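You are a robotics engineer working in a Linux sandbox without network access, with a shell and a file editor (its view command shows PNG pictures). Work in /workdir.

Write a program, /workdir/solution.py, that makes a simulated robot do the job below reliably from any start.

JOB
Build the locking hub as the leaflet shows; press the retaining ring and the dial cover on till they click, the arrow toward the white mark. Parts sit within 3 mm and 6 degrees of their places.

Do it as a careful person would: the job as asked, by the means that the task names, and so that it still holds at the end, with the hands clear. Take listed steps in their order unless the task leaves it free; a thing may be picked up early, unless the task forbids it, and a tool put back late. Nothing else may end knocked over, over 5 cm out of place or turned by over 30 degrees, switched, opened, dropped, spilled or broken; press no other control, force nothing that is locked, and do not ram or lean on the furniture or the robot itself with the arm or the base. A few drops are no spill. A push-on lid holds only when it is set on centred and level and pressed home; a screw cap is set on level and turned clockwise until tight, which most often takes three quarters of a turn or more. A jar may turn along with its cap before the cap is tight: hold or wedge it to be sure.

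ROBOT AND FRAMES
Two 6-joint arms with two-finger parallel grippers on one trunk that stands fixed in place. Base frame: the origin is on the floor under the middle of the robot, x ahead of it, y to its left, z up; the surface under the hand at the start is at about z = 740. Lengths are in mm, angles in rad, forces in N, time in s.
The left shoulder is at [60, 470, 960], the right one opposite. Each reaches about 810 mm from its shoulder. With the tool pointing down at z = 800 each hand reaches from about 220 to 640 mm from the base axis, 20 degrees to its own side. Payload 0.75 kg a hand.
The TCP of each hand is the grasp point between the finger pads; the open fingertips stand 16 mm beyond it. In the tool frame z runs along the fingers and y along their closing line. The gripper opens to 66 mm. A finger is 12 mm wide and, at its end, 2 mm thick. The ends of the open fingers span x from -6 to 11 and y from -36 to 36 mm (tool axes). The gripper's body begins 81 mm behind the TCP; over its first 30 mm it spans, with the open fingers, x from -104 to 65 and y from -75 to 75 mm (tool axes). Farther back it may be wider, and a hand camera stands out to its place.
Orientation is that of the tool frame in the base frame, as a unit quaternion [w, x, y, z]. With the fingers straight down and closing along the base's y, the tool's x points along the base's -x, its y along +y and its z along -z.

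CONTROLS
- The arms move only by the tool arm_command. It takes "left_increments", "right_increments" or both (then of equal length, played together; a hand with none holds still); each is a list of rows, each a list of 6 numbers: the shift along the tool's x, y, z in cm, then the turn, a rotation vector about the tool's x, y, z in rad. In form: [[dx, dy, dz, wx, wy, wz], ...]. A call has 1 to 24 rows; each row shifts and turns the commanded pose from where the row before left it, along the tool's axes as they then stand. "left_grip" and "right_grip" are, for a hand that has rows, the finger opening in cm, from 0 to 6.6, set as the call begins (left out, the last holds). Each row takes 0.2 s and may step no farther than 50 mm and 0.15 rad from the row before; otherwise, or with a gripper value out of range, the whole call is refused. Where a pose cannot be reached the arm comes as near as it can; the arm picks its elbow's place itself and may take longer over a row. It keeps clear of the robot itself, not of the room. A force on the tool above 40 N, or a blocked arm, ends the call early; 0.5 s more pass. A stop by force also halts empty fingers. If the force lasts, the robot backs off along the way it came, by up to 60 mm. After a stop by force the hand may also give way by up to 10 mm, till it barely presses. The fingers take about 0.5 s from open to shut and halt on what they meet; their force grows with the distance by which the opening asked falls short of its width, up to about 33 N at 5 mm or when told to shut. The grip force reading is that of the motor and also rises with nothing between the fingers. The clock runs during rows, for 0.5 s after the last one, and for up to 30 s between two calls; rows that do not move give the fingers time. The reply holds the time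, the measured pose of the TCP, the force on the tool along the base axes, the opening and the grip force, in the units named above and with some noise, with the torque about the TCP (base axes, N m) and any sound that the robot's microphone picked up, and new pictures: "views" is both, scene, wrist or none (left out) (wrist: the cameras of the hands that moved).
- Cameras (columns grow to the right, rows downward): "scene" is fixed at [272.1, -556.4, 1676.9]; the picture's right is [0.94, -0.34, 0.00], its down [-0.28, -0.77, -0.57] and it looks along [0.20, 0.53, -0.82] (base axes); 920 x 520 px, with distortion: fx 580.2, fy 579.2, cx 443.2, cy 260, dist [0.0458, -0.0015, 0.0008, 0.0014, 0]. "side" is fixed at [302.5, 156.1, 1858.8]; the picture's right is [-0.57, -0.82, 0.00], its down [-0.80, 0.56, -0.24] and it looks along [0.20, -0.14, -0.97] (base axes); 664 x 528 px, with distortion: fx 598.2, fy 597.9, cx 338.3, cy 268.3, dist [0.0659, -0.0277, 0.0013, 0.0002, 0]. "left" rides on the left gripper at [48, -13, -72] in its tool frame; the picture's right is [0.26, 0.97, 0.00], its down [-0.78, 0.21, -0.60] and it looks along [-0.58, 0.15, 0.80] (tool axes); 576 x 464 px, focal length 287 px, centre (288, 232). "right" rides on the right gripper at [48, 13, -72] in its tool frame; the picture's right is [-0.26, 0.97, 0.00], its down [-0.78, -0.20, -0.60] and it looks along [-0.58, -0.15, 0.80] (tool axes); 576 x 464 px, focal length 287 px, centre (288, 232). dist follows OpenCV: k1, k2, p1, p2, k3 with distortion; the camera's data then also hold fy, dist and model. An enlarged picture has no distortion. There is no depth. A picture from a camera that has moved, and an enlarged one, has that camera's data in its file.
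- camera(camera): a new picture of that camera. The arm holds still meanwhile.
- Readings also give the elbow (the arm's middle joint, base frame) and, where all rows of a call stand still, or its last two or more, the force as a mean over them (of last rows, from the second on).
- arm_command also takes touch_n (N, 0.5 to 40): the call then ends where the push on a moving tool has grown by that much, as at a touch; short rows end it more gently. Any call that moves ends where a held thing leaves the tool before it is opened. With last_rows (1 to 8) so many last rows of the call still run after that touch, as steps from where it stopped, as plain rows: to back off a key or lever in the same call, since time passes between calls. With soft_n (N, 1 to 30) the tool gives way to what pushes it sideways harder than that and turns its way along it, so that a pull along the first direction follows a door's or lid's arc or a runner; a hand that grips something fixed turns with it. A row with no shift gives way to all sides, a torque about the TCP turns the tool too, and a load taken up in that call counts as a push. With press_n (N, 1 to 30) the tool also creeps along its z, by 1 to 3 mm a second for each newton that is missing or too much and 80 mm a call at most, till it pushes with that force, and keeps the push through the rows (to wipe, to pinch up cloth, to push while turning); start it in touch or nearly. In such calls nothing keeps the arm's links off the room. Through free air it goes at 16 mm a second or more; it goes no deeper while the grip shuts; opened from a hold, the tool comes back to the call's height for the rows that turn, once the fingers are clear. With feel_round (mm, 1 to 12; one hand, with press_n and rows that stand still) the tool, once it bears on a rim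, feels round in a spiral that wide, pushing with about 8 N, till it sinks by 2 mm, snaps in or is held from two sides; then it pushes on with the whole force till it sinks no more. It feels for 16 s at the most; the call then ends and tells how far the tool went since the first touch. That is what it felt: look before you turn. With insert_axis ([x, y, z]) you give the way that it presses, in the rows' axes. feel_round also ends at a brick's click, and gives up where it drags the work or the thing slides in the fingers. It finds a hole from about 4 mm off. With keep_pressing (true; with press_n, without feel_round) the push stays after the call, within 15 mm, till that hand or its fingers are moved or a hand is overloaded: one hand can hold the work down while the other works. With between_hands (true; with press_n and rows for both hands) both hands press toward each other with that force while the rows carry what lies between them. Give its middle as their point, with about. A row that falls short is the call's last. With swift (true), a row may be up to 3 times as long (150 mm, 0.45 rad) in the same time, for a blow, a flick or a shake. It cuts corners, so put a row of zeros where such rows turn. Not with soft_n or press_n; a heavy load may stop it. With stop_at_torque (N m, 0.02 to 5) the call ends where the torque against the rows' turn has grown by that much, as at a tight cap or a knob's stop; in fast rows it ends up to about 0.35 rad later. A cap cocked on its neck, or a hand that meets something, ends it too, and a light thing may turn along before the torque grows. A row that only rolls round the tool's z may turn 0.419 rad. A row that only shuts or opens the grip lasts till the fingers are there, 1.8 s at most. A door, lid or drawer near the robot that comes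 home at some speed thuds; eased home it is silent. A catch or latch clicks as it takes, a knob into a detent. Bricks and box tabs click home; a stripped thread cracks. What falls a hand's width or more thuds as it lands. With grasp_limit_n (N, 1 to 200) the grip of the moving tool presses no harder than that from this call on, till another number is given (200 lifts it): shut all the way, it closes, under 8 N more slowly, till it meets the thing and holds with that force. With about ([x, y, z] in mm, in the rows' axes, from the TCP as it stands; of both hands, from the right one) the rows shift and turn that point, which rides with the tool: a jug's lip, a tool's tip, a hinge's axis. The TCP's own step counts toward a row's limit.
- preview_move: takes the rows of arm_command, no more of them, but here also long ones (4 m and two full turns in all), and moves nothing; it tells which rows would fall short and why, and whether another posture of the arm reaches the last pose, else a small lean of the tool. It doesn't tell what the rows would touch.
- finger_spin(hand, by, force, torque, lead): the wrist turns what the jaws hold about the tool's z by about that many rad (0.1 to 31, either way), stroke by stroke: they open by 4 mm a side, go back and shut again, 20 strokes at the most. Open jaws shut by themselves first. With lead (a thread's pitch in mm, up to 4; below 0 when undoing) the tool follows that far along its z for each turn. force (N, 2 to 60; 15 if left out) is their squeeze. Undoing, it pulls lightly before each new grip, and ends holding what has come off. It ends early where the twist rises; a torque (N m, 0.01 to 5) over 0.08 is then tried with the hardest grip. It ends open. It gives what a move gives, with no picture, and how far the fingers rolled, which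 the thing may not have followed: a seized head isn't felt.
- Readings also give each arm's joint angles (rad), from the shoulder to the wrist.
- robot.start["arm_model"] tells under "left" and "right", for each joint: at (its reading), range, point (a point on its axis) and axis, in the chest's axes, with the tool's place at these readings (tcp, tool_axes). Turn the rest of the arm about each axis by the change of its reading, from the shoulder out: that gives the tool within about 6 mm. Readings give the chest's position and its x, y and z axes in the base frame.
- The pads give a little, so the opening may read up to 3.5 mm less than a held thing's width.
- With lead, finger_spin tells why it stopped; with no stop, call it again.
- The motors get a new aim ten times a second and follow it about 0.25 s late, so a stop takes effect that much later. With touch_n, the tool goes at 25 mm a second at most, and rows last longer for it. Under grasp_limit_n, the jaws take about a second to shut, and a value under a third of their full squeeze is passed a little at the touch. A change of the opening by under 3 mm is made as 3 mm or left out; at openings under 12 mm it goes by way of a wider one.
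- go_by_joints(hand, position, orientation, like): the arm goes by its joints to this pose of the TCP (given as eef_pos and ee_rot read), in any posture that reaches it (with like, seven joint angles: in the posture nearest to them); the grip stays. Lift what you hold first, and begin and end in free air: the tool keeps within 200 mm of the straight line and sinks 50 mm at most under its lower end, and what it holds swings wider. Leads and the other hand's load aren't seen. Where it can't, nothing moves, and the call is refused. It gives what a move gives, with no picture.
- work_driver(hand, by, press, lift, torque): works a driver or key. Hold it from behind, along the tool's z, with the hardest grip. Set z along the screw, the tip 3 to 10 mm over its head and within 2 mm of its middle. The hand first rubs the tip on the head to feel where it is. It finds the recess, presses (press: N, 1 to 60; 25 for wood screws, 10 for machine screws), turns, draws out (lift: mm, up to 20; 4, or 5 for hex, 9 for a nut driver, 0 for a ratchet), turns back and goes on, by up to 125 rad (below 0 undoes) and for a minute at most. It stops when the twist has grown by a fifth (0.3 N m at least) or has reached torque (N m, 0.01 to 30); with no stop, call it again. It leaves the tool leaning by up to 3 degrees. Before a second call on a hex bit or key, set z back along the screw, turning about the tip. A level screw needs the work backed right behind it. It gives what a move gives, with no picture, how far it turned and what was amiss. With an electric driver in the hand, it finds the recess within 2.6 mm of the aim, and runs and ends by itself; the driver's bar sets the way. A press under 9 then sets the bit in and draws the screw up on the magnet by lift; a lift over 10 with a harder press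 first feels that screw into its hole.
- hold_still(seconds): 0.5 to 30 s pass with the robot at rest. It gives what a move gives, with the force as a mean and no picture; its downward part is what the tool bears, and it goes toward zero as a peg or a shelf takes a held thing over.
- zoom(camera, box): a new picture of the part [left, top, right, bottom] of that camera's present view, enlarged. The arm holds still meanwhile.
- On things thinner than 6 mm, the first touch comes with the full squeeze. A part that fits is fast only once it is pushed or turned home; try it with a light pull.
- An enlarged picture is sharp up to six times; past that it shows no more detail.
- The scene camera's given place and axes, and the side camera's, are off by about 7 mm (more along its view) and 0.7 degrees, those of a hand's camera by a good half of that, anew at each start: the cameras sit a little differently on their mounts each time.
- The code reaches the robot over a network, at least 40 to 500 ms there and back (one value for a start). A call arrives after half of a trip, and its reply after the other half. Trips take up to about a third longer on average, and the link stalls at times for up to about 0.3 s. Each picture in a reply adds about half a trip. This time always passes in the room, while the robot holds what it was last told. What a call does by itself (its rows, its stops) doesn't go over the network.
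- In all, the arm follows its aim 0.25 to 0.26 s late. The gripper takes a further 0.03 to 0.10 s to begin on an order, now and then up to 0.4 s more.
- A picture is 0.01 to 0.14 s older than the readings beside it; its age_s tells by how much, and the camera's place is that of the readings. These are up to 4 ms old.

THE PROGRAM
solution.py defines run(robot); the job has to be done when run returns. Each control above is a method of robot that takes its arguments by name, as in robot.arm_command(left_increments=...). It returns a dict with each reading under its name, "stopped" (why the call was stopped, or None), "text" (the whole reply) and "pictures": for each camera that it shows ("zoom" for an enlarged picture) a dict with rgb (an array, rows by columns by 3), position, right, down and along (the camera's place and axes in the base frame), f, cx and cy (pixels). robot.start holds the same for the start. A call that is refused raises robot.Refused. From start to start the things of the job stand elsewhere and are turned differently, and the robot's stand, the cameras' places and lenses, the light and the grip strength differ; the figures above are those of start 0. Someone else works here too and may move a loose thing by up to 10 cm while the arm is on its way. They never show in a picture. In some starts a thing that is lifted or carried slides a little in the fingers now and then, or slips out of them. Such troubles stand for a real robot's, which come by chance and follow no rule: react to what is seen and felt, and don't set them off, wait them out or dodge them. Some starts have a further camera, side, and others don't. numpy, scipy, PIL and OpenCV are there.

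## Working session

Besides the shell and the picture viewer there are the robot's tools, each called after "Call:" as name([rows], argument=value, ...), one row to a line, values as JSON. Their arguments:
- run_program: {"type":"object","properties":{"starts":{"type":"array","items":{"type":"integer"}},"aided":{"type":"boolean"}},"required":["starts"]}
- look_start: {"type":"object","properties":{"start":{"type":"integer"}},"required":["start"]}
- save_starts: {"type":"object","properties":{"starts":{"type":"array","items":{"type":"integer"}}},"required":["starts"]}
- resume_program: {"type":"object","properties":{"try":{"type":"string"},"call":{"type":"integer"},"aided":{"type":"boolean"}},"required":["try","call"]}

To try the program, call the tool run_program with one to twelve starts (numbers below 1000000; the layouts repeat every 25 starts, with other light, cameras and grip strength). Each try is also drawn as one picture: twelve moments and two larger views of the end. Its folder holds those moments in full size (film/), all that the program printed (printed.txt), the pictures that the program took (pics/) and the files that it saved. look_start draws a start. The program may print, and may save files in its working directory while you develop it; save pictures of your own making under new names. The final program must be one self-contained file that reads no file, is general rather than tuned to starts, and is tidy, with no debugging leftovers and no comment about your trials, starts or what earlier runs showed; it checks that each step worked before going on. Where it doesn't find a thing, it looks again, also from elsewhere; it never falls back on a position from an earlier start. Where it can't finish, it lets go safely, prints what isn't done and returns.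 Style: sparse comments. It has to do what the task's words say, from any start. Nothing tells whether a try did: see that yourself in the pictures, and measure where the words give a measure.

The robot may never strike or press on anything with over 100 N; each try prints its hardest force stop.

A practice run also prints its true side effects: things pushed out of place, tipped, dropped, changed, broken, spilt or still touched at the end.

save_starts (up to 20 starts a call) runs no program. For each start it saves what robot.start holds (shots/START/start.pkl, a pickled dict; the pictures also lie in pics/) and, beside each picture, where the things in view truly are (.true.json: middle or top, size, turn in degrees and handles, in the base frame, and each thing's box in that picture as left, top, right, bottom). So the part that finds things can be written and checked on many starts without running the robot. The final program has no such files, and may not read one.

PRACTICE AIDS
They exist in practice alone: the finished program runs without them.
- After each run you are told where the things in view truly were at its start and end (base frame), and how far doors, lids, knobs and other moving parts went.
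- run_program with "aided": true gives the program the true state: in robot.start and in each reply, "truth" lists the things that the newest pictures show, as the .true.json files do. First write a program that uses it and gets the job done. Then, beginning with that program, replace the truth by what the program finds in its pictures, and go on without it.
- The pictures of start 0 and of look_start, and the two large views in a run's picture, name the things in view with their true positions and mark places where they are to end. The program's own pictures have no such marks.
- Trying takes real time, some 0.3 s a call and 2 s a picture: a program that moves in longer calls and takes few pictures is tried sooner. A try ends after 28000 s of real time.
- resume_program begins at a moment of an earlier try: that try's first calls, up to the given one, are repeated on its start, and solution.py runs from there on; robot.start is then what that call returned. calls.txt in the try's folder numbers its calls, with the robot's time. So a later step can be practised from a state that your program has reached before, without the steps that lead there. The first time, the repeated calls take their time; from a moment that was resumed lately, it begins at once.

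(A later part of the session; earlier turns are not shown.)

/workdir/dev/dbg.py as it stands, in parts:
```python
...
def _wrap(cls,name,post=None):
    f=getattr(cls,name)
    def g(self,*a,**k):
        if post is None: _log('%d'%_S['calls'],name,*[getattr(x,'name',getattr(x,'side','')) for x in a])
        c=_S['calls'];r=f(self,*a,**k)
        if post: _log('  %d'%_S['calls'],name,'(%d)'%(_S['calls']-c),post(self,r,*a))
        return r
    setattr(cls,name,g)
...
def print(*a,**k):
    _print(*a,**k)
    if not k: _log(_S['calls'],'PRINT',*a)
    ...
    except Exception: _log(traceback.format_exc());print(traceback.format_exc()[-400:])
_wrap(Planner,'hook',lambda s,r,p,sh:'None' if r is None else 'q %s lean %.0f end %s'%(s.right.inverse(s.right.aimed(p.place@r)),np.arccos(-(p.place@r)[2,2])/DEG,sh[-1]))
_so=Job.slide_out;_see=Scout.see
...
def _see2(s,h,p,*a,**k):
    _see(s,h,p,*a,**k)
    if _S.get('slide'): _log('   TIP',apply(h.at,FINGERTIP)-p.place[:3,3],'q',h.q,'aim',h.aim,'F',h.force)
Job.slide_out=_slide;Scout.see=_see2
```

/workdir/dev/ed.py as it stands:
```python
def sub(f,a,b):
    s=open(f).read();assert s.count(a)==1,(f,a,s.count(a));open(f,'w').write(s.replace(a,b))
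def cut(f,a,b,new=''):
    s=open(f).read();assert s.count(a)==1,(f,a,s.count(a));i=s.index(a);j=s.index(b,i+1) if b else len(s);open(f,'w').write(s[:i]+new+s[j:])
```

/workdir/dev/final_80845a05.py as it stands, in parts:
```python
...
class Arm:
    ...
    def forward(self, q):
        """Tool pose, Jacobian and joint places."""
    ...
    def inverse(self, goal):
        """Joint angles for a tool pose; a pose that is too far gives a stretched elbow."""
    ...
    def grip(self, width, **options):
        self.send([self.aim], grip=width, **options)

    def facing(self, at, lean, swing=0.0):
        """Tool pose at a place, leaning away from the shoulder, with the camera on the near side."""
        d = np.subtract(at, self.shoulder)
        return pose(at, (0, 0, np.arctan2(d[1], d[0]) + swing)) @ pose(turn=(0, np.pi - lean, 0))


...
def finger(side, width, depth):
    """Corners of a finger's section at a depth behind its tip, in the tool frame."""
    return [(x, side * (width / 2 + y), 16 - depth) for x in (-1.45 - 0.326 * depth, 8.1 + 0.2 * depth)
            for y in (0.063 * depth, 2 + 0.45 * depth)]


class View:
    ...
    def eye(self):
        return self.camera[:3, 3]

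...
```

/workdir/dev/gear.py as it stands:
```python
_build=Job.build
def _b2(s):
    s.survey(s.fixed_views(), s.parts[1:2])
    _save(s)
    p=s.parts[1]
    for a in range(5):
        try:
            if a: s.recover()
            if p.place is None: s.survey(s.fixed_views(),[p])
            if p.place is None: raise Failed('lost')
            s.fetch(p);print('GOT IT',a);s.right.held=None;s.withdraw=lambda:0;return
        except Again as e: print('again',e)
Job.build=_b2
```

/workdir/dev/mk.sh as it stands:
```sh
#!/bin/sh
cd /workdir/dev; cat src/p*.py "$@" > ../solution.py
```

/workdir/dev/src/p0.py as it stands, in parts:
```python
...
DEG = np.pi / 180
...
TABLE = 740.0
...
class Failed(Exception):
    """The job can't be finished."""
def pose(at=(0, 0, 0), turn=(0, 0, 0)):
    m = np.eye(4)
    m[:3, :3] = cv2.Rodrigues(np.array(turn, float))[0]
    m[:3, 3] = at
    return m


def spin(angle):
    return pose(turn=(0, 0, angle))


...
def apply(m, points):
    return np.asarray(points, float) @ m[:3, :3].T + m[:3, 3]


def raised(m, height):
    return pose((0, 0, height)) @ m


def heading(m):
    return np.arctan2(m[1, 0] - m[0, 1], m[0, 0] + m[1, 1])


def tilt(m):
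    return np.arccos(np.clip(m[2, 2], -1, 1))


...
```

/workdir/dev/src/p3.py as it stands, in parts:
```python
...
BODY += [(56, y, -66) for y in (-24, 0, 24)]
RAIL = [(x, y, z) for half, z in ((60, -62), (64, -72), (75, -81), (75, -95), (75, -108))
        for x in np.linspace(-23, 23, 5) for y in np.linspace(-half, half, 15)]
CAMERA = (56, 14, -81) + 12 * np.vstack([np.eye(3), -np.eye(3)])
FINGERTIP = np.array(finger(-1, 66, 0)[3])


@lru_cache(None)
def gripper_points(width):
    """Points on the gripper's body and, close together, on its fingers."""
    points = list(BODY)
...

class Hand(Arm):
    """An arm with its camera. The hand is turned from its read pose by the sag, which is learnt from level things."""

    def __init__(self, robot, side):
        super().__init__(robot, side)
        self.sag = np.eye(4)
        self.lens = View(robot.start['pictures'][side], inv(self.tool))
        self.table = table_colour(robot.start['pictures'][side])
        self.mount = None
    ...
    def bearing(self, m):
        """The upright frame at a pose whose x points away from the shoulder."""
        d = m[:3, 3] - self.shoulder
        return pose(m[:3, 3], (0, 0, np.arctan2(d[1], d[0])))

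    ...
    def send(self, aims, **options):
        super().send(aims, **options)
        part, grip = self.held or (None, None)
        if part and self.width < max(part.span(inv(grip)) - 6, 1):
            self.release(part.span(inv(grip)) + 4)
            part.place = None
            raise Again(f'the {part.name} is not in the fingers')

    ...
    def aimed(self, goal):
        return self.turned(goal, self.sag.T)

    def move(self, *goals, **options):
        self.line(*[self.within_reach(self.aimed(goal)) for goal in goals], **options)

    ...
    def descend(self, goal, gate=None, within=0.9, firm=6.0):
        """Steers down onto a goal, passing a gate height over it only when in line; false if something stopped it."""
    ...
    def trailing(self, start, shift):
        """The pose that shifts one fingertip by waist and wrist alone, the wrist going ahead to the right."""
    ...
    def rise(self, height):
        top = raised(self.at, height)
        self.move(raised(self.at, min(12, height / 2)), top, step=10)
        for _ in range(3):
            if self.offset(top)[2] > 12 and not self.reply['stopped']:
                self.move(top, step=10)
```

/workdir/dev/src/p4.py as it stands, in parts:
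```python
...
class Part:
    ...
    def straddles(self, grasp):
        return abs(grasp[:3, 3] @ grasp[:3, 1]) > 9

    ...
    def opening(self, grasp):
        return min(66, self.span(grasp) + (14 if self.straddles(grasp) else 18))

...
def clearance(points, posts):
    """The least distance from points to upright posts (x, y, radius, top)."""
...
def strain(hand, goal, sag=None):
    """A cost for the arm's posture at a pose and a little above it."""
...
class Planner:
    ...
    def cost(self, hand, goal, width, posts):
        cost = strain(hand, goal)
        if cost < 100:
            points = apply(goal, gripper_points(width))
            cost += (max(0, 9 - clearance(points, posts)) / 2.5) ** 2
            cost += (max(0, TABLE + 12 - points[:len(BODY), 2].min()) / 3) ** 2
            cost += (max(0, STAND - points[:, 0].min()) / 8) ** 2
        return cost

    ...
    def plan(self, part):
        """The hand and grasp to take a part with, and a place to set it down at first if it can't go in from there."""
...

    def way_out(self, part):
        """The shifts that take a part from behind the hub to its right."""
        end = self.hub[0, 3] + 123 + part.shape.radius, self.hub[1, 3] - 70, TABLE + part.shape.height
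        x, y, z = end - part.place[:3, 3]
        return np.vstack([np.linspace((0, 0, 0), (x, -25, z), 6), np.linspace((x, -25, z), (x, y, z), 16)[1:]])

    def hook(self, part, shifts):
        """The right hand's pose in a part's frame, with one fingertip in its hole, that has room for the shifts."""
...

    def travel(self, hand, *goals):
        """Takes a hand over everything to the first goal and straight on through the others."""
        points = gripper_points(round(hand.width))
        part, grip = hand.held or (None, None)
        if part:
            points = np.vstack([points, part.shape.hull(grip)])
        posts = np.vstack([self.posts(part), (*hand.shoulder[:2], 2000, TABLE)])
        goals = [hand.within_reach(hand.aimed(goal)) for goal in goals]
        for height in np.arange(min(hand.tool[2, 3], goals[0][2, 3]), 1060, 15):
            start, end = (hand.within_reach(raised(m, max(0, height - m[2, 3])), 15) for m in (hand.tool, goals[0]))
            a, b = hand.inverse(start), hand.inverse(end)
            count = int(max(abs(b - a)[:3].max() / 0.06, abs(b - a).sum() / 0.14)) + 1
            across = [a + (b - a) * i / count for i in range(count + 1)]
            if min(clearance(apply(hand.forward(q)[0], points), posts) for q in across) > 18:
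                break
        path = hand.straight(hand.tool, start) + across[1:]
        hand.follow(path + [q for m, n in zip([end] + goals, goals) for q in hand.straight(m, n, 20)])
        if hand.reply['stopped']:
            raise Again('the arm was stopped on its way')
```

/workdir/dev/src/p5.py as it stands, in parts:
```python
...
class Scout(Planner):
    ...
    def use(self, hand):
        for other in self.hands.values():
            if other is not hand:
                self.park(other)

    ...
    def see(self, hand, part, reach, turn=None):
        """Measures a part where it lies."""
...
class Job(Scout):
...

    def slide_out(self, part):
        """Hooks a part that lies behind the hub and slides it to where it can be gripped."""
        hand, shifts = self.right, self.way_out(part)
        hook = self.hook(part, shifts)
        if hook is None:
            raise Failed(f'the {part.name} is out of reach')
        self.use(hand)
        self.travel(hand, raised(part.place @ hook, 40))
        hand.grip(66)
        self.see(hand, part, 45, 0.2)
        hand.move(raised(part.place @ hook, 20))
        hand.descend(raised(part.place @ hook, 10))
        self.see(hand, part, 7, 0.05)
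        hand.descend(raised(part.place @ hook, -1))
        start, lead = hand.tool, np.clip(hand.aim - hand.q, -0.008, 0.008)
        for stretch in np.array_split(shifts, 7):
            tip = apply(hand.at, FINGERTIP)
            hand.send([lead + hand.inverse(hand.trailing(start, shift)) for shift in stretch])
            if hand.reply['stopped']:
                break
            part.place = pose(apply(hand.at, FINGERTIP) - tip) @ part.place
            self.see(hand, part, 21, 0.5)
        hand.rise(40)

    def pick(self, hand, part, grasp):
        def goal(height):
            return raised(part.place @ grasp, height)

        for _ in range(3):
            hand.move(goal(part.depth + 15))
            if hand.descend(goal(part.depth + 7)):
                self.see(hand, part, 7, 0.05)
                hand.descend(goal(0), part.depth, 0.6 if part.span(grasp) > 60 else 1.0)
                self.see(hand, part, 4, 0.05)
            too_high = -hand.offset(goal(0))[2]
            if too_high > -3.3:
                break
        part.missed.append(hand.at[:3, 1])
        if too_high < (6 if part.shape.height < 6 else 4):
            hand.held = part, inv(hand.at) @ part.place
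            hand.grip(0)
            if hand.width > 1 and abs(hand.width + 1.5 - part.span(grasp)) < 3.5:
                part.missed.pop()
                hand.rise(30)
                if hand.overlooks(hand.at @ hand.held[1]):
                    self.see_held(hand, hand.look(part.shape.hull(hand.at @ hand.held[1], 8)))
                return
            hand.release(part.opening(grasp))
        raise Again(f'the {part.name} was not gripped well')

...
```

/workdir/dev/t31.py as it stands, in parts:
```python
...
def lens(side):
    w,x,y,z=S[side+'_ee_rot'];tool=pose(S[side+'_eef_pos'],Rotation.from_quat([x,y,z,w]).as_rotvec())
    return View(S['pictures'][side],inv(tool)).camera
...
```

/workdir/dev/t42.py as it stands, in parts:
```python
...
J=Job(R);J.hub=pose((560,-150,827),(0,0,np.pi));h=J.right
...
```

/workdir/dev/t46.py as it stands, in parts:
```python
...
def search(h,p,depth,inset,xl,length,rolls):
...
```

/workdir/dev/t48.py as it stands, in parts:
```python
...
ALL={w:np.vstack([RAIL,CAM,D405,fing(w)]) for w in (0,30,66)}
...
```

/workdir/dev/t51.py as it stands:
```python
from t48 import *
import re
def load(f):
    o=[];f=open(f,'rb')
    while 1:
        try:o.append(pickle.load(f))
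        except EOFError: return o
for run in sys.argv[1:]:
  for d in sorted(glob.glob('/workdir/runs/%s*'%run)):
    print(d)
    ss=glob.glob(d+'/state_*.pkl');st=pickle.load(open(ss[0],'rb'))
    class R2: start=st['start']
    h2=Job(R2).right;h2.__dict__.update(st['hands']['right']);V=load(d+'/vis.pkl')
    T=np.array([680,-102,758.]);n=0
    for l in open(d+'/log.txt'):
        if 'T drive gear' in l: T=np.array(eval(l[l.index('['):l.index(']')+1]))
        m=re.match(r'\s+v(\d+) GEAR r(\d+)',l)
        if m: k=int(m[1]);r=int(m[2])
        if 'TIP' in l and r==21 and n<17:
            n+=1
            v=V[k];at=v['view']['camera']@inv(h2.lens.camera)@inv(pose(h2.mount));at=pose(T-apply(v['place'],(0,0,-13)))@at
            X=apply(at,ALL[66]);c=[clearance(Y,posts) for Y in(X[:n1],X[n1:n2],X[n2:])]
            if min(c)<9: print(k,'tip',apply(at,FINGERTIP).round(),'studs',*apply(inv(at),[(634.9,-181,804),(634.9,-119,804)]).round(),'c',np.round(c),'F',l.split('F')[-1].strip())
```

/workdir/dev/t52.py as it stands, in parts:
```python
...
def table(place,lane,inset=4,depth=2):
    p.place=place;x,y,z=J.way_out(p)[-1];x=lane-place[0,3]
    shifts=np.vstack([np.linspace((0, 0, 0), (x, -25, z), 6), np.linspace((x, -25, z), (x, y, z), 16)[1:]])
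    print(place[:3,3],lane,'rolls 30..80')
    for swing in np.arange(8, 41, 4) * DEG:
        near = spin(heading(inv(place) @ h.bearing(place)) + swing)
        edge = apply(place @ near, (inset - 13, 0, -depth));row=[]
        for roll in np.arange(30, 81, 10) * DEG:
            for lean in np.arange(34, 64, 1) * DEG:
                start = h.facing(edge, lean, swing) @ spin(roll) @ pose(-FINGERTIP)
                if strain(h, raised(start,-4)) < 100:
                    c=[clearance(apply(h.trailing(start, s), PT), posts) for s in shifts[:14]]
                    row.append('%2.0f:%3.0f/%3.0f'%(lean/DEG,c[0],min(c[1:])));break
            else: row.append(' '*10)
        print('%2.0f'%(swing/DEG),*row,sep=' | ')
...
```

```bash
cd /workdir/dev; cat > e.py <<'E'
from ed import *
cut('src/p3.py','RAIL = [','\n\n@lru_cache','''FINGERTIP = np.array(finger(-1, 66, 0)[3])
''')
sub('src/p3.py','''class Hand(Arm):''','''def underside():
    """Close-set points on the gripper's rail, its camera and the finger that it hooks with."""
    rail = [(x, y, z) for x in (-22, 0, 22) for y in range(-75, 76, 10) for z in (-81, -108)]
    camera = (56, 14, -81) + 12 * np.vstack([np.eye(3), -np.eye(3)])
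    sections = [np.clip(finger(-1, 66, depth), (-25, -60, -99), 25) for depth in range(0, 97, 4)]
    return np.vstack([rail, camera] + [np.linspace(corners[k], corners[3], 9) for corners in sections for k in (1, 2)])


class Hand(Arm):''')
sub('src/p4.py','''            cost += (max(0, 9 - clearance(points, posts)) / 2.5) ** 2
''','''            room = clearance(points, posts)
            cost += (max(0, 9 - room) / 2.5) ** 2 + 25 * (room < 0)
''')
cut('src/p4.py','    def way_out(self, part):','    def travel(self, hand, *goals):','''    def hook(self, part):
        """For a part behind the hub: the right hand's pose with a fingertip in its hole, and shifts that have room."""
        hand, hole, best = self.hands['right'], part.shape.tubes[0, 2], (0, None, None)
        beside = self.hub[0, 3] + 118 + part.shape.radius, self.hub[1, 3] - 80, TABLE + part.shape.height
        x, y, z = beside - part.place[:3, 3]
        if hole == 0 or y > -25:
            return best[1:]
        shifts = np.vstack([np.linspace((0, 0, 0), (x, -25, z), 6), np.linspace((x, -25, z), (x, y, z), 16)[1:]])
        points, posts = underside(), self.posts(part)
        for swing in np.arange(0, 41, 4) * DEG:
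            near = spin(heading(inv(part.place) @ hand.bearing(part.place)) + swing)
            edge = apply(part.place @ near, (4 - hole, 0, -2))
            for roll in np.arange(30, 81, 5) * DEG:
                starts = (hand.facing(edge, k * DEG, swing) @ spin(roll) @ pose(-FINGERTIP) for k in range(34, 60))
                start = next((m for m in starts if strain(hand, raised(m, -4)) < 100), None)
                if start is None:
                    continue
                room = 6
                for count, shift in enumerate(shifts, 1):
                    room = min(room, clearance(apply(hand.trailing(start, shift), points), posts))
                    if room < 0:
                        break
                    if count > 4 and room + count / 4 > best[0]:
                        best = room + count / 4, inv(part.place) @ start, shifts[1:count]
        return best[1:]

''')
cut('src/p5.py','    def slide_out(self, part):','    def pick(self, hand, part, grasp):','''    def slide_out(self, part):
        """Hooks a part that lies behind the hub and slides it toward where it can be gripped."""
        hand, (hook, shifts) = self.right, self.hook(part)
        if hook is None:
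            raise Failed(f'the {part.name} is out of reach')
        self.use(hand)
        self.travel(hand, raised(part.place @ hook, 40))
        hand.grip(66)
        self.see(hand, part, 45, 0.2)
        hand.move(raised(part.place @ hook, 20))
        hand.descend(raised(part.place @ hook, 10))
        self.see(hand, part, 7, 0.05)
        hand.descend(raised(part.place @ hook, -2))
        start, lead = hand.tool, np.clip(hand.aim - hand.q, -0.008, 0.008)
        for stretch in np.array_split(shifts, len(shifts) // 2):
            tip, goals = apply(hand.at, FINGERTIP), [hand.trailing(start, shift) for shift in stretch]
            hand.send([hand.inverse(goal) + lead for goal in goals])
            if hand.reply['stopped'] or norm((goals[-1] - hand.tool)[:2, 3]) > 12:
                break
            part.place = pose(apply(hand.at, FINGERTIP) - tip) @ part.place
            self.see(hand, part, 21, 0.5)
            slipped = norm(apply(inv(part.place) @ hand.at, FINGERTIP)[:2]) > part.shape.tubes[0, 2] + 6
            if slipped or tilt(part.place) > 20 * DEG:
                break
        hand.rise(40)

''')
sub('dbg.py','''_wrap(Planner,'hook',lambda s,r,p,sh:'None' if r is None else 'q %s lean %.0f end %s'%(s.right.inverse(s.right.aimed(p.place@r)),np.arccos(-(p.place@r)[2,2])/DEG,sh[-1]))''',
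'''_wrap(Planner,'hook',lambda s,r,p:'None' if r[0] is None else 'q %s lean %.0f end %s'%(s.right.inverse(s.right.aimed(p.place@r[0])),np.arccos(-(p.place@r[0])[2,2])/DEG,r[1][-1]))''')
sub('dbg.py',"'q',h.q,'aim',h.aim,'F',h.force)","'q',h.q,'aim',h.aim,'F',h.force.round(),'lag',(h.forward(h.aim)[0]-h.tool)[:3,3].round())")
E
python3 e.py; awk 'length>120' src/*.py; cat > t54.py <<'E'
from t42 import *
p=J.parts[1];J.parts[6].place=pose((689,-288,752))
for pl in(pose((683,-102,771),(0,13*DEG,0)),pose((688,-112,771),(0,11*DEG,0)),pose((692,-119,770),(0,10*DEG,0)),pose((694,-115,766)),pose((694,-129,766)),pose((696,-150,766)),pose((696,-170,766)),pose((696,-190,766)),pose((696,-207,766)),pose((696,-217,766)),pose((702,-217,766)),pose((696,-227,766))):
    p.place=pl;t=time.time();hk,sh=J.hook(p);t=time.time()-t;hd,g,s=J.plan(p)
    print(pl[:3,3],'%.1fs'%t,None if hk is None else (h.inverse(pl@hk),len(sh)),'|',None if g is None else (p.straddles(g),hd.inverse(pl@g)[3:],round(clearance(apply(pl@g,gripper_points(p.opening(g))),J.posts(p))),s is not None))
E
python3 t54.py
```

```text
[ 683. -102.  771.] 0.4s (array([ 0.52, -0.18,  0.39,  0.23,  0.67,  0.44]), 20) | None
[ 688. -112.  771.] 0.4s (array([ 0.43, -0.18,  0.43,  0.64,  0.71, -0.06]), 20) | None
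[ 692. -119.  770.] 0.4s (array([ 0.38, -0.18,  0.45,  0.84,  0.71, -0.12]), 20) | None
[ 694. -115.  766.] 0.3s None | None
[ 694. -129.  766.] 0.3s (array([ 0.36, -0.18,  0.48,  0.92,  0.69, -0.03]), 20) | None
[ 696. -150.  766.] 0.6s (array([ 0.43, -0.18,  0.39,  0.29,  0.72,  0.5 ]), 20) | None
[ 696. -170.  766.] 0.8s (array([ 0.46, -0.19,  0.39, -0.02,  0.74,  0.99]), 20) | (np.True_, array([ 0.56,  0.6 , -0.82]), 0, True)
[ 696. -190.  766.] 0.8s (array([ 0.46, -0.25,  0.51, -0.04,  0.71,  0.59]), 20) | (np.True_, array([0.43, 0.73, 2.41]), 5, True)
[ 696. -207.  766.] 0.0s None | (np.True_, array([0.73, 0.55, 2.1 ]), 7, True)
[ 696. -217.  766.] 0.0s None | (np.False_, array([ 0.39,  0.75, -0.71]), 4, False)
[ 702. -217.  766.] 0.0s None | (np.False_, array([ 0.53,  0.64, -0.84]), 7, False)
[ 696. -227.  766.] 0.0s None | (np.False_, array([ 0.41,  0.74, -0.74]), 6, False)
```

```bash
cd /workdir/dev; cat > e.py <<'E'
from ed import *
sub('src/p4.py','''                    room = min(room, clearance(apply(hand.trailing(start, shift), points), posts))
                    if room < 0:
''','''                    # The stretched arm falls short of an outward shift.
                    room = min(room, clearance(apply(hand.trailing(start, shift * (0.65, 1, 1)), points), posts))
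                    if room < -2.5:
''')
sub('src/p4.py','part.shape.tubes[0, 2], (0, None, None)','part.shape.tubes[0, 2], (-9, None, None)')
E
python3 e.py; python3 t54.py | head -7; sed -i 's/range(5)/range(8)/' gear.py; ./mk.sh dbg.py
```

```text
[ 683. -102.  771.] 0.5s (array([ 0.45, -0.18,  0.42,  0.63,  0.72, -0.05]), 20) | None
[ 688. -112.  771.] 0.5s (array([ 0.45, -0.18,  0.41,  0.52,  0.7 ,  0.1 ]), 20) | None
[ 692. -119.  770.] 0.6s (array([ 0.38, -0.18,  0.45,  0.84,  0.71, -0.12]), 20) | None
[ 694. -115.  766.] 0.4s (array([ 0.4 , -0.18,  0.48,  0.81,  0.64, -0.05]), 20) | None
[ 694. -129.  766.] 0.5s (array([ 0.36, -0.18,  0.48,  0.92,  0.69, -0.03]), 20) | None
[ 696. -150.  766.] 0.7s (array([ 0.43, -0.18,  0.39,  0.29,  0.72,  0.5 ]), 20) | None
[ 696. -170.  766.] 0.8s (array([ 0.46, -0.19,  0.39, -0.02,  0.74,  0.99]), 20) | (np.True_, array([ 0.56,  0.6 , -0.82]), 0, True)
```

Call:
run_program(starts=[614,1039,14,114,639,664], aided=true)

```text
start 614: the program ran to its end; ended at 126 s after 96 calls; force stops 1, the hardest at 40 N; side effects: lh gear is still touched; picture: runs/081_start614/film.png
truly, at the start (base frame, mm): thrust washer middle [445.0, 179.0, 762.0], turned -92.0 degrees; drive gear middle [680.0, -102.0, 758.0], turned 169.0 degrees; return spring middle [536.0, 187.0, 757.0], turned 99.0 degrees; dial spring middle [688.0, -288.0, 746.0], turned -147.0 degrees; clutch ring middle [512.0, -378.0, 746.0], turned 142.0 degrees; cam cup middle [255.0, -245.0, 753.0], turned -22.0 degrees; retaining ring middle [441.0, 89.0, 762.0], turned -92.0 degrees; dial cover middle [698.0, -522.0, 766.0], turned 170.0 degrees; parts board middle [498.0, 132.0, 750.0], turned -92.0 degrees
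truly, at the end (base frame, mm): thrust washer middle [445.0, 179.0, 762.0], turned -92.0 degrees; drive gear middle [691.0, -222.0, 776.0], turned 178.0 degrees; return spring middle [536.0, 187.0, 757.0], turned 99.0 degrees; dial spring middle [688.0, -288.0, 746.0], turned -147.0 degrees; clutch ring middle [512.0, -378.0, 746.0], turned 142.0 degrees; cam cup middle [255.0, -245.0, 753.0], turned -22.0 degrees; retaining ring middle [441.0, 89.0, 762.0], turned -92.0 degrees; dial cover middle [698.0, -522.0, 766.0], turned 170.0 degrees; leaflet middle [834.0, -114.0, 873.0], turned -91.0 degrees; parts board middle [498.0, 132.0, 750.0], turned -92.0 degrees
again the drive gear lay behind the hub
again the drive gear lay behind the hub
GOT IT 2

start 1039: the program ran to its end; ended at 161 s after 118 calls; force stops 0; side effects: lh gear is still touched; picture: runs/081_start1039/film.png
truly, at the start (base frame, mm): thrust washer middle [445.0, 179.0, 762.0], turned -92.0 degrees; drive gear middle [680.0, -102.0, 758.0], turned 169.0 degrees; return spring middle [536.0, 187.0, 757.0], turned 99.0 degrees; dial spring middle [688.0, -288.0, 746.0], turned -147.0 degrees; clutch ring middle [512.0, -378.0, 746.0], turned 142.0 degrees; cam cup middle [255.0, -245.0, 753.0], turned -22.0 degrees; retaining ring middle [441.0, 89.0, 762.0], turned -92.0 degrees; dial cover middle [698.0, -522.0, 766.0], turned 170.0 degrees; parts board middle [498.0, 132.0, 750.0], turned -92.0 degrees
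truly, at the end (base frame, mm): thrust washer middle [445.0, 179.0, 762.0], turned -92.0 degrees; drive gear middle [692.0, -212.0, 777.0], turned -178.0 degrees; return spring middle [536.0, 187.0, 757.0], turned 99.0 degrees; dial spring middle [688.0, -288.0, 746.0], turned -147.0 degrees; clutch ring middle [512.0, -378.0, 746.0], turned 142.0 degrees; cam cup middle [255.0, -245.0, 753.0], turned -22.0 degrees; retaining ring middle [441.0, 89.0, 762.0], turned -92.0 degrees; dial cover middle [698.0, -522.0, 766.0], turned 170.0 degrees; leaflet middle [834.0, -114.0, 873.0], turned -91.0 degrees; parts board middle [498.0, 132.0, 750.0], turned -92.0 degrees
again the drive gear lay behind the hub
again the drive gear lay behind the hub
again the drive gear lay behind the hub
GOT IT 3

start 14: the program ran to its end; ended at 245 s after 148 calls; force stops 0; side effects: lh gear is still touched; picture: runs/081_start14/film.png
truly, at the start (base frame, mm): thrust washer middle [445.0, 179.0, 762.0], turned -92.0 degrees; drive gear middle [680.0, -102.0, 758.0], turned 169.0 degrees; return spring middle [536.0, 187.0, 757.0], turned 99.0 degrees; dial spring middle [688.0, -288.0, 746.0], turned -147.0 degrees; clutch ring middle [512.0, -378.0, 746.0], turned 142.0 degrees; cam cup middle [255.0, -245.0, 753.0], turned -22.0 degrees; retaining ring middle [441.0, 89.0, 762.0], turned -92.0 degrees; dial cover middle [698.0, -522.0, 766.0], turned 170.0 degrees; parts board middle [498.0, 132.0, 750.0], turned -92.0 degrees
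truly, at the end (base frame, mm): thrust washer middle [445.0, 179.0, 762.0], turned -92.0 degrees; drive gear middle [634.0, -357.0, 779.0], turned 38.0 degrees; return spring middle [536.0, 187.0, 757.0], turned 99.0 degrees; dial spring middle [688.0, -288.0, 746.0], turned -147.0 degrees; clutch ring middle [512.0, -378.0, 746.0], turned 142.0 degrees; cam cup middle [255.0, -245.0, 753.0], turned -22.0 degrees; retaining ring middle [441.0, 89.0, 762.0], turned -92.0 degrees; dial cover middle [698.0, -522.0, 766.0], turned 170.0 degrees; leaflet middle [834.0, -114.0, 873.0], turned -91.0 degrees; parts board middle [498.0, 132.0, 750.0], turned -92.0 degrees
again the drive gear lay behind the hub
again the drive gear lay behind the hub
again the drive gear lay behind the hub
GOT IT 3

start 114: the program ran to its end; ended at 254 s after 179 calls; force stops 0; side effects: lh gear is still touched; picture: runs/081_start114/film.png
truly, at the start (base frame, mm): thrust washer middle [444.0, 179.0, 762.0], turned -92.0 degrees; drive gear middle [680.0, -102.0, 758.0], turned 169.0 degrees; return spring middle [536.0, 187.0, 757.0], turned 99.0 degrees; dial spring middle [689.0, -288.0, 746.0], turned -147.0 degrees; clutch ring middle [513.0, -378.0, 746.0], turned 142.0 degrees; cam cup middle [256.0, -245.0, 753.0], turned -22.0 degrees; retaining ring middle [441.0, 89.0, 762.0], turned -92.0 degrees; dial cover middle [699.0, -522.0, 766.0], turned 170.0 degrees; parts board middle [498.0, 132.0, 750.0], turned -92.0 degrees
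truly, at the end (base frame, mm): thrust washer middle [444.0, 179.0, 762.0], turned -92.0 degrees; drive gear middle [695.0, -216.0, 780.0], turned -175.0 degrees; return spring middle [536.0, 187.0, 757.0], turned 99.0 degrees; dial spring middle [689.0, -288.0, 746.0], turned -147.0 degrees; clutch ring middle [513.0, -378.0, 746.0], turned 142.0 degrees; cam cup middle [256.0, -245.0, 753.0], turned -22.0 degrees; retaining ring middle [441.0, 89.0, 762.0], turned -92.0 degrees; dial cover middle [699.0, -522.0, 766.0], turned 170.0 degrees; leaflet middle [834.0, -114.0, 873.0], turned -91.0 degrees; parts board middle [498.0, 132.0, 750.0], turned -92.0 degrees
again the drive gear lay behind the hub
again the drive gear lay behind the hub
again the drive gear lay behind the hub
again the drive gear lay behind the hub
again the drive gear lay behind the hub
again the drive gear lay behind the hub
GOT IT 6

start 639: the program ran to its end; ended at 162 s after 98 calls; force stops 0; side effects: lh gear is still touched; picture: runs/081_start639/film.png
truly, at the start (base frame, mm): thrust washer middle [445.0, 179.0, 762.0], turned -92.0 degrees; drive gear middle [680.0, -102.0, 758.0], turned 169.0 degrees; return spring middle [536.0, 187.0, 757.0], turned 99.0 degrees; dial spring middle [688.0, -288.0, 746.0], turned -147.0 degrees; clutch ring middle [512.0, -378.0, 746.0], turned 142.0 degrees; cam cup middle [255.0, -245.0, 753.0], turned -22.0 degrees; retaining ring middle [441.0, 89.0, 762.0], turned -92.0 degrees; dial cover middle [698.0, -522.0, 766.0], turned 170.0 degrees; parts board middle [498.0, 132.0, 750.0], turned -92.0 degrees
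truly, at the end (base frame, mm): thrust washer middle [445.0, 179.0, 762.0], turned -92.0 degrees; drive gear middle [690.0, -221.0, 777.0], turned 174.0 degrees; return spring middle [536.0, 187.0, 757.0], turned 99.0 degrees; dial spring middle [688.0, -288.0, 746.0], turned -147.0 degrees; clutch ring middle [512.0, -378.0, 746.0], turned 142.0 degrees; cam cup middle [255.0, -245.0, 753.0], turned -22.0 degrees; retaining ring middle [441.0, 89.0, 762.0], turned -92.0 degrees; dial cover middle [698.0, -522.0, 766.0], turned 170.0 degrees; leaflet middle [834.0, -114.0, 873.0], turned -91.0 degrees; parts board middle [498.0, 132.0, 750.0], turned -92.0 degrees
again the drive gear lay behind the hub
again the drive gear lay behind the hub
GOT IT 2

start 664: the program ran to its end; ended at 227 s after 140 calls; force stops 0; side effects: lh gear is still touched; picture: runs/081_start664/film.png
truly, at the start (base frame, mm): thrust washer middle [444.0, 179.0, 762.0], turned -92.0 degrees; drive gear middle [680.0, -102.0, 758.0], turned 169.0 degrees; return spring middle [536.0, 187.0, 757.0], turned 99.0 degrees; dial spring middle [689.0, -288.0, 746.0], turned -147.0 degrees; clutch ring middle [513.0, -378.0, 746.0], turned 142.0 degrees; cam cup middle [256.0, -245.0, 753.0], turned -22.0 degrees; retaining ring middle [441.0, 89.0, 762.0], turned -92.0 degrees; dial cover middle [699.0, -522.0, 766.0], turned 170.0 degrees; parts board middle [498.0, 132.0, 750.0], turned -92.0 degrees
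truly, at the end (base frame, mm): thrust washer middle [444.0, 179.0, 762.0], turned -92.0 degrees; drive gear middle [695.0, -217.0, 776.0], turned -176.0 degrees; return spring middle [536.0, 187.0, 757.0], turned 99.0 degrees; dial spring middle [689.0, -288.0, 746.0], turned -147.0 degrees; clutch ring middle [513.0, -378.0, 746.0], turned 142.0 degrees; cam cup middle [256.0, -245.0, 753.0], turned -22.0 degrees; retaining ring middle [441.0, 89.0, 762.0], turned -92.0 degrees; dial cover middle [699.0, -522.0, 766.0], turned 170.0 degrees; leaflet middle [834.0, -114.0, 873.0], turned -91.0 degrees; parts board middle [498.0, 132.0, 750.0], turned -92.0 degrees
again the drive gear lay behind the hub
again the drive gear lay behind the hub
again the drive gear lay behind the hub
again the drive gear lay behind the hub
GOT IT 4
```

```bash
cd /workdir/dev; cat > sl.py <<'E'
import sys,glob,re
import numpy as np
for d in sorted(glob.glob('/workdir/runs/%s*'%sys.argv[1])):
    print(d[-12:]);T='';cur=None
    vec=lambda s,k:np.array(re.search(k+r' \[([^]]*)\]',s)[1].split(),float)
    for l in open(d+'/log.txt'):
        if 'T drive gear' in l: T=re.sub(r'\.0|,','',l.split('gear')[1].strip())
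        if ' hook ' in l: cur=dict(h=re.search(r'lean \d+|None',l)[0],tips=[],x='')
        if cur is None: continue
        if 'descend' in l: cur['d']=l.split()[2][0]+' '+l.split()[-1]
        if 'TIP' in l: cur['tips'].append(l)
        if '!!' in l: cur['x']+=' !!'+l.split()[0]+l.split(':')[1][:22]
        if 'PRINT' in l:
            t=cur['tips'][2:]
            if t: print('  ',cur['h'],cur['d'],'n',len(t),'z',*['%.0f'%vec(s,'TIP')[2] for s in t],'last',vec(t[-1],'TIP').round()[:2],'F',np.abs([vec(s,'F') for s in t]).max(0)[1:],'->',T,cur['x'],'' if 'behind' in l else l.strip())
            else: print('  ',cur,l.strip())
            cur=None
E
python3 sl.py 081; grep -B4 -A2 'its limit' ../runs/081_start614/log.txt | cut -c1-220
```

```text
81_start1039
   lean 41 T 1.3,-0.1,1 n 3 z -2 -2 -3 last [ -3. -12.] F [7. 3.] -> [688 -121 757] 172 10  
   lean 46 T 1.9,-0.7,1 n 3 z -3 -0 -1 last [  0. -13.] F [4. 5.] -> [693 -152 753] 174 0  
   lean 38 T -0.2,-1.0,-1 n 8 z -3 0 -1 -2 -2 -2 -2 -2 last [  1. -12.] F [4. 6.] -> [694 -211 753] -178 0  
081_start114
   lean 41 T 1.6,0.5,1(F5) n 2 z -1 1 last [  2. -20.] F [7. 4.] -> [685 -106 757] 171 11  
   lean 46 F 1.9,-0.9,2(F7) n 4 z -3 1 -0 -0 last [  1. -13.] F [5. 5.] -> [691 -152 753] 176 0  
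   lean 36 F 2.6,-0.6,11(F7) n 2 z 7 2 last [ -0. -22.] F [7. 2.] -> [691 -153 753] 171 0  
   lean 36 F 3.1,-3.7,12(F10) n 2 z 6 5 last [ -0. -20.] F [6. 2.] -> [691 -153 753] 171 0  
   lean 36 F 2.1,-2.0,13(F9) n 2 z 3 2 last [ -0. -22.] F [3. 0.] -> [691 -153 753] 171 0  
   lean 37 T 0.9,-0.1,1 n 10 z -2 -2 -1 -1 -1 -1 -1 -1 0 1 last [ -0. -14.] F [7. 5.] -> [695 -216 753] -176 0  
/081_start14
   {'h': 'lean 41', 'tips': ['   TIP [-11.76   1.02  38.74] q [ 0.54 -0.21  0.31  0.07  0.77  0.8 ] aim [ 0.54 -0.21  0.31  0.08  0.78  0.79] F [-14.  -9.   2.] lag [-3.  1. -6.]\n', '   TIP [-9.09 -2.84  7.26] q [ 0.53 -0.2   0.39  0.1   0.66  0.78] aim [ 0.53 -0.19  0.4   0.1   0.66  0.78] F [-2. -1.  2.] lag [-2. -0. -9.]\n'], 'x': '', 'd': 'F 2.3,-0.7,2(F8)'} 34 PRINT again the drive gear lay behind the hub
   lean 41 T 1.9,0.7,1(F7) n 3 z -3 -4 1 last [ -5. -12.] F [6. 4.] -> [694 -120 753] 169 0  
   lean 51 F 1.1,0.3,2(F8) n 5 z -2 -2 -1 -1 -1 last [ -3. -12.] F [4. 7.] -> [696 -172 753] 178 0  
081_start614
   lean 41 T 1.2,-0.2,1 n 3 z -1 -0 -0 last [  6. -24.] F [7. 3.] -> [684 -109 757] 171 11  !!35 the force on the tool 
   lean 44 T 0.8,-0.4,1 n 10 z -3 -0 -1 -2 -2 -2 -2 -2 -2 -2 last [  3. -12.] F [7. 5.] -> [692 -221 753] 178 0  
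081_start639
   lean 41 T 1.6,0.4,1 n 3 z -1 -1 -2 last [ -1. -12.] F [4. 3.] -> [687 -120 757] 171 10  
   lean 47 F 2.2,0.1,2(F7) n 10 z 1 1 -1 -1 -1 -1 -1 -1 -1 -1 last [  5. -13.] F [6. 8.] -> [694 -217 753] 175 0  
081_start664
   lean 41 T 1.2,-0.6,1 n 3 z -1 -1 -3 last [  1. -13.] F [6. 3.] -> [687 -119 757] 167 10  
   lean 51 T 1.7,1.1,1 n 2 z 2 4 last [  4. -26.] F [1. 2.] -> [687 -119 757] 167 10  
   lean 51 F 1.6,0.1,2(F8) n 3 z 2 0 -6 last [  4. -36.] F [5. 4.] -> [693 -121 753] 168 0  
   lean 50 T 0.6,1.1,1(F6) n 10 z -2 -1 -2 -1 -1 -1 -1 -1 -1 -1 last [ -2. -13.] F [7. 7.] -> [697 -216 753] -177 0  
   TIP [  2.98 -16.02  -0.29] q [ 0.49 -0.18  0.38  0.16  0.64  0.62] aim [ 0.48 -0.17  0.39  0.16  0.64  0.62] F [1. 1. 1.] lag [ 0. -5. -8.]
      T drive gear [684.0, -109.0, 757.0] 171.0 11
   v22 GEAR r21 0.56 [ 692.3 -119.4  772.2] d [-2.9  7.6 -0.1] tilt [11.1 -0.1] yaw -10.9 0.4s
   TIP [  5.93 -23.62  -0.2 ] q [ 0.47 -0.18  0.38  0.17  0.64  0.62] aim [ 0.46 -0.17  0.39  0.16  0.65  0.63] F [-4.  0.  3.] lag [  1. -10.  -9.]
  35 !! stopped in row 6 (right hand): the force on the tool passed its limit at 40 N (the readings are from after the stop); the commanded pose is now the measured one
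35 PRINT again the drive gear lay behind the hub
35 recover
```

```bash
cd /workdir/dev; grep -n -A9 'lean 36' ../runs/081_start114/log.txt | head -12 | cut -c1-260;  grep -n -A8 'lean 37' ../runs/081_start114/log.txt | head -10 | cut -c1-220; grep -n 'hook' ../runs/081_start1039/log.txt
```

```text
62:  65 hook (0) q [ 0.45 -0.18  0.36  0.17  0.76  0.74] lean 36 end [  9.89 -75.99  -1.12]
63-  67 grip (1) 66 -> 65.9
64-   v31 GEAR r45 0.62 [ 695.9 -160.9  767.7] d [ 1.9 -2.3  0.6] tilt [-0.2  0.4] yaw -5.0 0.4s
65-   TIP [-8.93 -2.03 37.94] q [ 0.45 -0.22  0.31  0.15  0.86  0.77] aim [ 0.45 -0.21  0.3   0.15  0.87  0.77] F [-15.  -8.   0.] lag [-2.  2. -6.]
66-  71 descend True -0.1,0.2,8 -1.0,-0.9,3 -0.3,-0.6,-1
67-   v32 GEAR r7 0.69 [ 695.8 -160.9  767.3] d [ 0.2 -0.5 -0.3] tilt [-0.2  0.1] yaw -5.3 0.1s
68-   TIP [-8.39 -4.8   7.89] q [ 0.45 -0.19  0.36  0.14  0.78  0.76] aim [ 0.45 -0.19  0.37  0.15  0.77  0.75] F [-15.  -7.   2.] lag [-2.  1. -8.]
69-  75 descend False -0.5,-0.2,12 -0.0,-0.5,11 1.3,-0.3,11(F5) 2.6,-0.6,11(F7)
70-   v33 GEAR r21 0.67 [ 695.9 -161.1  766.9] d [-2.4  5.1 -0. ] tilt [0.1 0. ] yaw -5.3 0.4s
71-   TIP [ -2.32 -10.19   6.82] q [ 0.44 -0.17  0.33  0.11  0.78  0.81] aim [ 0.44 -0.18  0.37  0.11  0.75  0.81] F [-15.  -7.   2.] lag [-2. -2. -8.]
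--
80:  83 hook (0) q [ 0.46 -0.18  0.36  0.09  0.76  0.86] lean 36 end [ 10.05 -75.07  -0.87]
114:  118 hook (0) q [ 0.4  -0.18  0.38  0.38  0.78  0.47] lean 37 end [  9.98 -75.02  -0.68]
115-  120 grip (1) 66 -> 65.9
116-   v46 GEAR r45 0.67 [ 696.6 -161.3  769.8] d [ 2.7 -1.7  3.2] tilt [-0.6  0. ] yaw -10.0 0.3s
117-   TIP [-8.46 -3.3  32.23] q [ 0.4  -0.21  0.32  0.35  0.87  0.52] aim [ 0.4  -0.2   0.32  0.35  0.88  0.52] F [-16.  -6.   1.] lag [-0. -2. -5.]
118-  130 descend True 0.7,-0.0,12 -2.1,-2.4,2 -1.3,-1.8,4 1.2,1.2,8 2.2,-0.0,9 0.2,-1.6,2 0.0,-0.4,2 0.2,-0.1,3 -0.5,-0.1,-1
119-   v47 GEAR r7 0.69 [ 696.9 -162.1  770.2] d [ 0.9 -0.8  0.4] tilt [0.1 0.1] yaw -10.4 0.1s
120-   TIP [-7.91 -4.6   6.12] q [ 0.4  -0.22  0.43  0.4   0.75  0.45] aim [ 0.4  -0.19  0.41  0.4   0.75  0.46] F [-13.  -5.   3.] lag [ 1.  1. -8.]
121-  136 descend True -1.6,0.7,11 -0.4,1.0,9 0.6,1.2,8 1.0,-1.3,3 1.1,-0.5,2 0.9,-0.1,1
122-      T drive gear [691.0, -154.0, 753.0] 172.0 0
--
9:  15 hook (0) q [ 0.51 -0.18  0.39  0.26  0.67  0.51] lean 41 end [  17.83 -127.07   -6.37]
34:  38 hook (0) q [ 0.39 -0.18  0.42  0.73  0.74 -0.01] lean 46 end [  11.1  -107.74   -5.48]
59:  64 hook (0) q [ 0.41 -0.18  0.39  0.38  0.76  0.46] lean 38 end [  8.13 -77.5   -1.74]
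```

```bash
cd /workdir/dev; cat > t53.py <<'E'
import sys;sys.argv=sys.argv[:1]
from t51 import *
for d,k,T in(('081_start114',32,(691,-152,753)),('081_start114',33,(691,-152,753)),('081_start114',47,(691,-153,753))):
    d='/workdir/runs/'+d
    st=pickle.load(open(glob.glob(d+'/state_*.pkl')[0],'rb'))
    class R2: start=st['start']
    h2=Job(R2).right;h2.__dict__.update(st['hands']['right']);v=load(d+'/vis.pkl')[k]
    at=v['view']['camera']@inv(h2.lens.camera)@inv(pose(h2.mount));at=pose(T-apply(v['place'],(0,0,-13)))@at
    X=apply(at,ALL[66]);print(at[:3,3],np.round([clearance(Y,posts) for Y in(X[:n1],X[n1:n2],X[n2:])],1),'under',clearance(apply(at,underside()),posts),*apply(inv(at),[(634.9,-181,804),(634.9,-119,804)]).round(),st['J']['hub'][:3,3],heading(st['J']['hub'])/DEG)
E
python3 t53.py; sed -n 58,62p ../runs/081_start114/log.txt | cut -c1-140
```

```text
[ 688.81 -134.04  805.64] [24.1 17.8  2.1] under 1.4783158536352743 [ 26. -53. -40.] [ 51.   0. -22.] [ 560.38 -154.62  827.27] 178.2018300665612
[ 695.64 -140.1   804.99] [25.2 18.2  5.9] under 5.748757107614489 [ 31. -51. -42.] [ 59.   2. -26.] [ 560.38 -154.62  827.27] 178.2018300665612
[ 687.28 -136.93  806.  ] [32.5 16.9  7.8] under 7.213309721557124 [ 33. -44. -41.] [ 53.   9. -15.] [ 560.38 -154.62  827.27] 178.2018300665612
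62 recover
  63 plan (0) None
   v30 GEAR r50 0.74 [ 692.9 -158.3  766.7] d [ -8.4 -13.4  -5. ] tilt [ 0.7 -0.2] yaw -4.6 0.1s
  65 plan (0) None
  65 hook (0) q [ 0.45 -0.18  0.36  0.17  0.76  0.74] lean 36 end [  9.89 -75.99  -1.12]
```

```bash
cd /workdir/dev; cat > t55.py <<'E'
from t52 import *
table(pose((692.5,-149.5,766)),704)
table(pose((696,-170,766)),704)
p.place=pose((692.5,-149.5,766));hk,sh=J.hook(p);m=p.place@hk;print(h.inverse(m),clearance(apply(m,underside()),posts),apply(inv(m),(634.9,-181,804)))
E
sed -i 's/np.arange(8, 41, 4)/np.arange(0, 41, 4)/' t52.py; python3 t55.py
```

```text
Traceback (most recent call last):
  File "/workdir/dev/t55.py", line 2, in <module>
    table(pose((692.5,-149.5,766)),704)
    ~~~~~^^^^^^^^^^^^^^^^^^^^^^^^^^^^^^
  File "/workdir/dev/t52.py", line 6, in table
    p.place=place;x,y,z=J.way_out(p)[-1];x=lane-place[0,3]
                        ^^^^^^^^^
AttributeError: 'Job' object has no attribute 'way_out'
```

```bash
cd /workdir/dev; sed -i 's/x,y,z=J.way_out(p)\[-1\];/x,y,z=(0,-230,766)-place[:3,3];/' t52.py; python3 t55.py
```

```text
[ 692.5 -149.5  766. ] 704 rolls 30..80
 0 | 36: -8/ -8 | 37: -2/ -2 | 38:  4/  4 | 38: -1/  3 | 38: -6/ -3 | 38: -6/ -5
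 4 | 35: -7/ -7 | 36: -1/ -1 | 37:  3/  5 | 38: -3/  1 | 38: -6/ -3 | 38: -6/ -7
 8 | 35: -7/ -7 | 36: -1/ -1 | 37:  1/  5 | 38: -2/  2 | 38: -4/ -1 | 39: -7/ -4
12 | 35: -7/ -7 | 36: -1/ -1 | 37:  3/  5 | 38:  0/  4 | 39: -2/  2 | 39: -4/ -0
16 | 35: -7/ -7 | 36: -1/ -1 | 37:  5/  5 | 39:  3/  7 | 40:  1/  5 | 40: -1/  3
20 | 35: -7/ -7 | 37: -2/ -2 | 38:  4/  4 | 39:  6/ 10 | 41:  4/  8 | 42:  3/  7
24 | 35: -7/ -7 | 37: -2/ -2 | 39:  3/  3 | 40:  9/ 10 | 42:  7/ 11 | 43:  6/ 11
28 | 36: -8/ -5 | 38: -3/ -3 | 40:  2/  2 | 42:  9/  9 | 44: 10/ 15 | 46: 10/ 14
32 | 38: -5/  0 | 40: -5/ -2 | 42:  1/  1 | 44:  7/  7 | 46: 14/ 16 | 49: 12/ 16
36 | 39:  1/  1 | 42: -3/  2 | 45: -1/  1 | 47:  5/  7 | 50: 12/ 14 | 54: 14/ 18
40 | 42:  3/  8 | 45:  3/  5 | 49:  3/  8 | 53:  2/  6 | 59:  7/ 10 |           
[ 696. -170.  766.] 704 rolls 30..80
 0 | 34:  1/  7 | 35: -0/  0 | 36:  6/  6 | 36: 11/ 16 | 36:  6/ 13 | 36:  0/  9
 4 | 34: -2/  1 | 34:  1/  1 | 35:  7/  7 | 36: 10/ 16 | 36:  6/ 13 | 37:  3/ 10
 8 | 34: -5/ -2 | 34:  1/  1 | 35:  7/  7 | 36: 10/ 17 | 37:  9/ 15 | 37:  7/ 13
12 | 34: -6/ -2 | 34:  1/  1 | 35:  7/  7 | 36: 13/ 17 | 37: 12/ 17 | 37: 11/ 16
16 | 34: -6/ -2 | 34:  1/  1 | 35:  7/  8 | 37: 15/ 16 | 38: 15/ 20 | 38: 14/ 19
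20 | 34: -5/ -2 | 34:  1/  1 | 36:  6/  7 | 37: 14/ 15 | 38: 18/ 23 | 39: 17/ 21
24 | 34: -2/  2 | 35: -0/  3 | 37:  5/  7 | 38: 13/ 15 | 40: 22/ 23 | 41: 19/ 23
28 | 34:  2/  7 | 36:  2/  4 | 38:  5/  8 | 40: 12/ 15 | 41: 21/ 23 | 43: 21/ 24
32 | 35:  6/  9 | 37:  4/  9 | 39:  7/  9 | 41: 13/ 15 | 43: 21/ 22 | 45: 24/ 24
36 | 37:  9/ 15 | 39: 11/ 14 | 41:  9/ 13 | 44: 13/ 15 | 47: 19/ 21 | 49: 22/ 23
40 | 39: 17/ 18 | 41: 15/ 19 | 44: 16/ 21 | 48: 16/ 21 | 52: 20/ 23 | 57: 19/ 19
[ 0.42 -0.19  0.41  0.36  0.74  0.38] 6.788450268953752 [ 34.08 -36.8  -48.73]
```

```bash
cd /workdir/dev; cat > e.py <<'E'
from ed import *
sub('src/p4.py','                room = 6\n','                room = 12\n')
sub('src/p5.py','''            tip, goals = apply(hand.at, FINGERTIP), [hand.trailing(start, shift) for shift in stretch]
            hand.send([hand.inverse(goal) + lead for goal in goals])
            if hand.reply['stopped'] or norm((goals[-1] - hand.tool)[:2, 3]) > 12:
''','''            tip = apply(hand.at, FINGERTIP)
            hand.send([hand.inverse(hand.trailing(start, shift)) + lead for shift in stretch])
            if hand.reply['stopped'] or hand.q[0] - hand.aim[0] > 0.025:
''')
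E
python3 e.py; python3 t54.py | head -7;  ./mk.sh dbg.py; grep -h TIP ../runs/08[01]*/log.txt | python3 -c "
import sys,re,numpy as np
vec=lambda s,k:np.array(re.search(' '+k+r' \[([^]]*)\]',s)[1].split(),float)
print(np.unique([round(vec(l,'q')[0]-vec(l,'aim')[0],2) for l in sys.stdin],return_counts=True))"
```

```text
[ 683. -102.  771.] 0.5s (array([ 0.45, -0.18,  0.42,  0.63,  0.72, -0.05]), 20) | None
[ 688. -112.  771.] 0.5s (array([ 0.45, -0.18,  0.41,  0.52,  0.7 ,  0.1 ]), 20) | None
[ 692. -119.  770.] 0.6s (array([ 0.38, -0.18,  0.45,  0.84,  0.71, -0.12]), 20) | None
[ 694. -115.  766.] 0.4s (array([ 0.4 , -0.18,  0.48,  0.81,  0.64, -0.05]), 20) | None
[ 694. -129.  766.] 0.5s (array([ 0.36, -0.18,  0.48,  0.92,  0.69, -0.03]), 20) | None
[ 696. -150.  766.] 0.8s (array([ 0.37, -0.18,  0.42,  0.62,  0.73,  0.3 ]), 20) | None
[ 696. -170.  766.] 0.9s (array([ 0.42, -0.18,  0.37,  0.19,  0.77,  0.73]), 20) | (np.True_, array([ 0.56,  0.6 , -0.82]), 0, True)
(array([-0.01,  0.  ,  0.01,  0.02,  0.03,  0.04,  0.05,  0.08,  0.09,
        0.12]), array([ 3, 91, 92, 23,  4,  3,  2,  1,  2,  1]))
```

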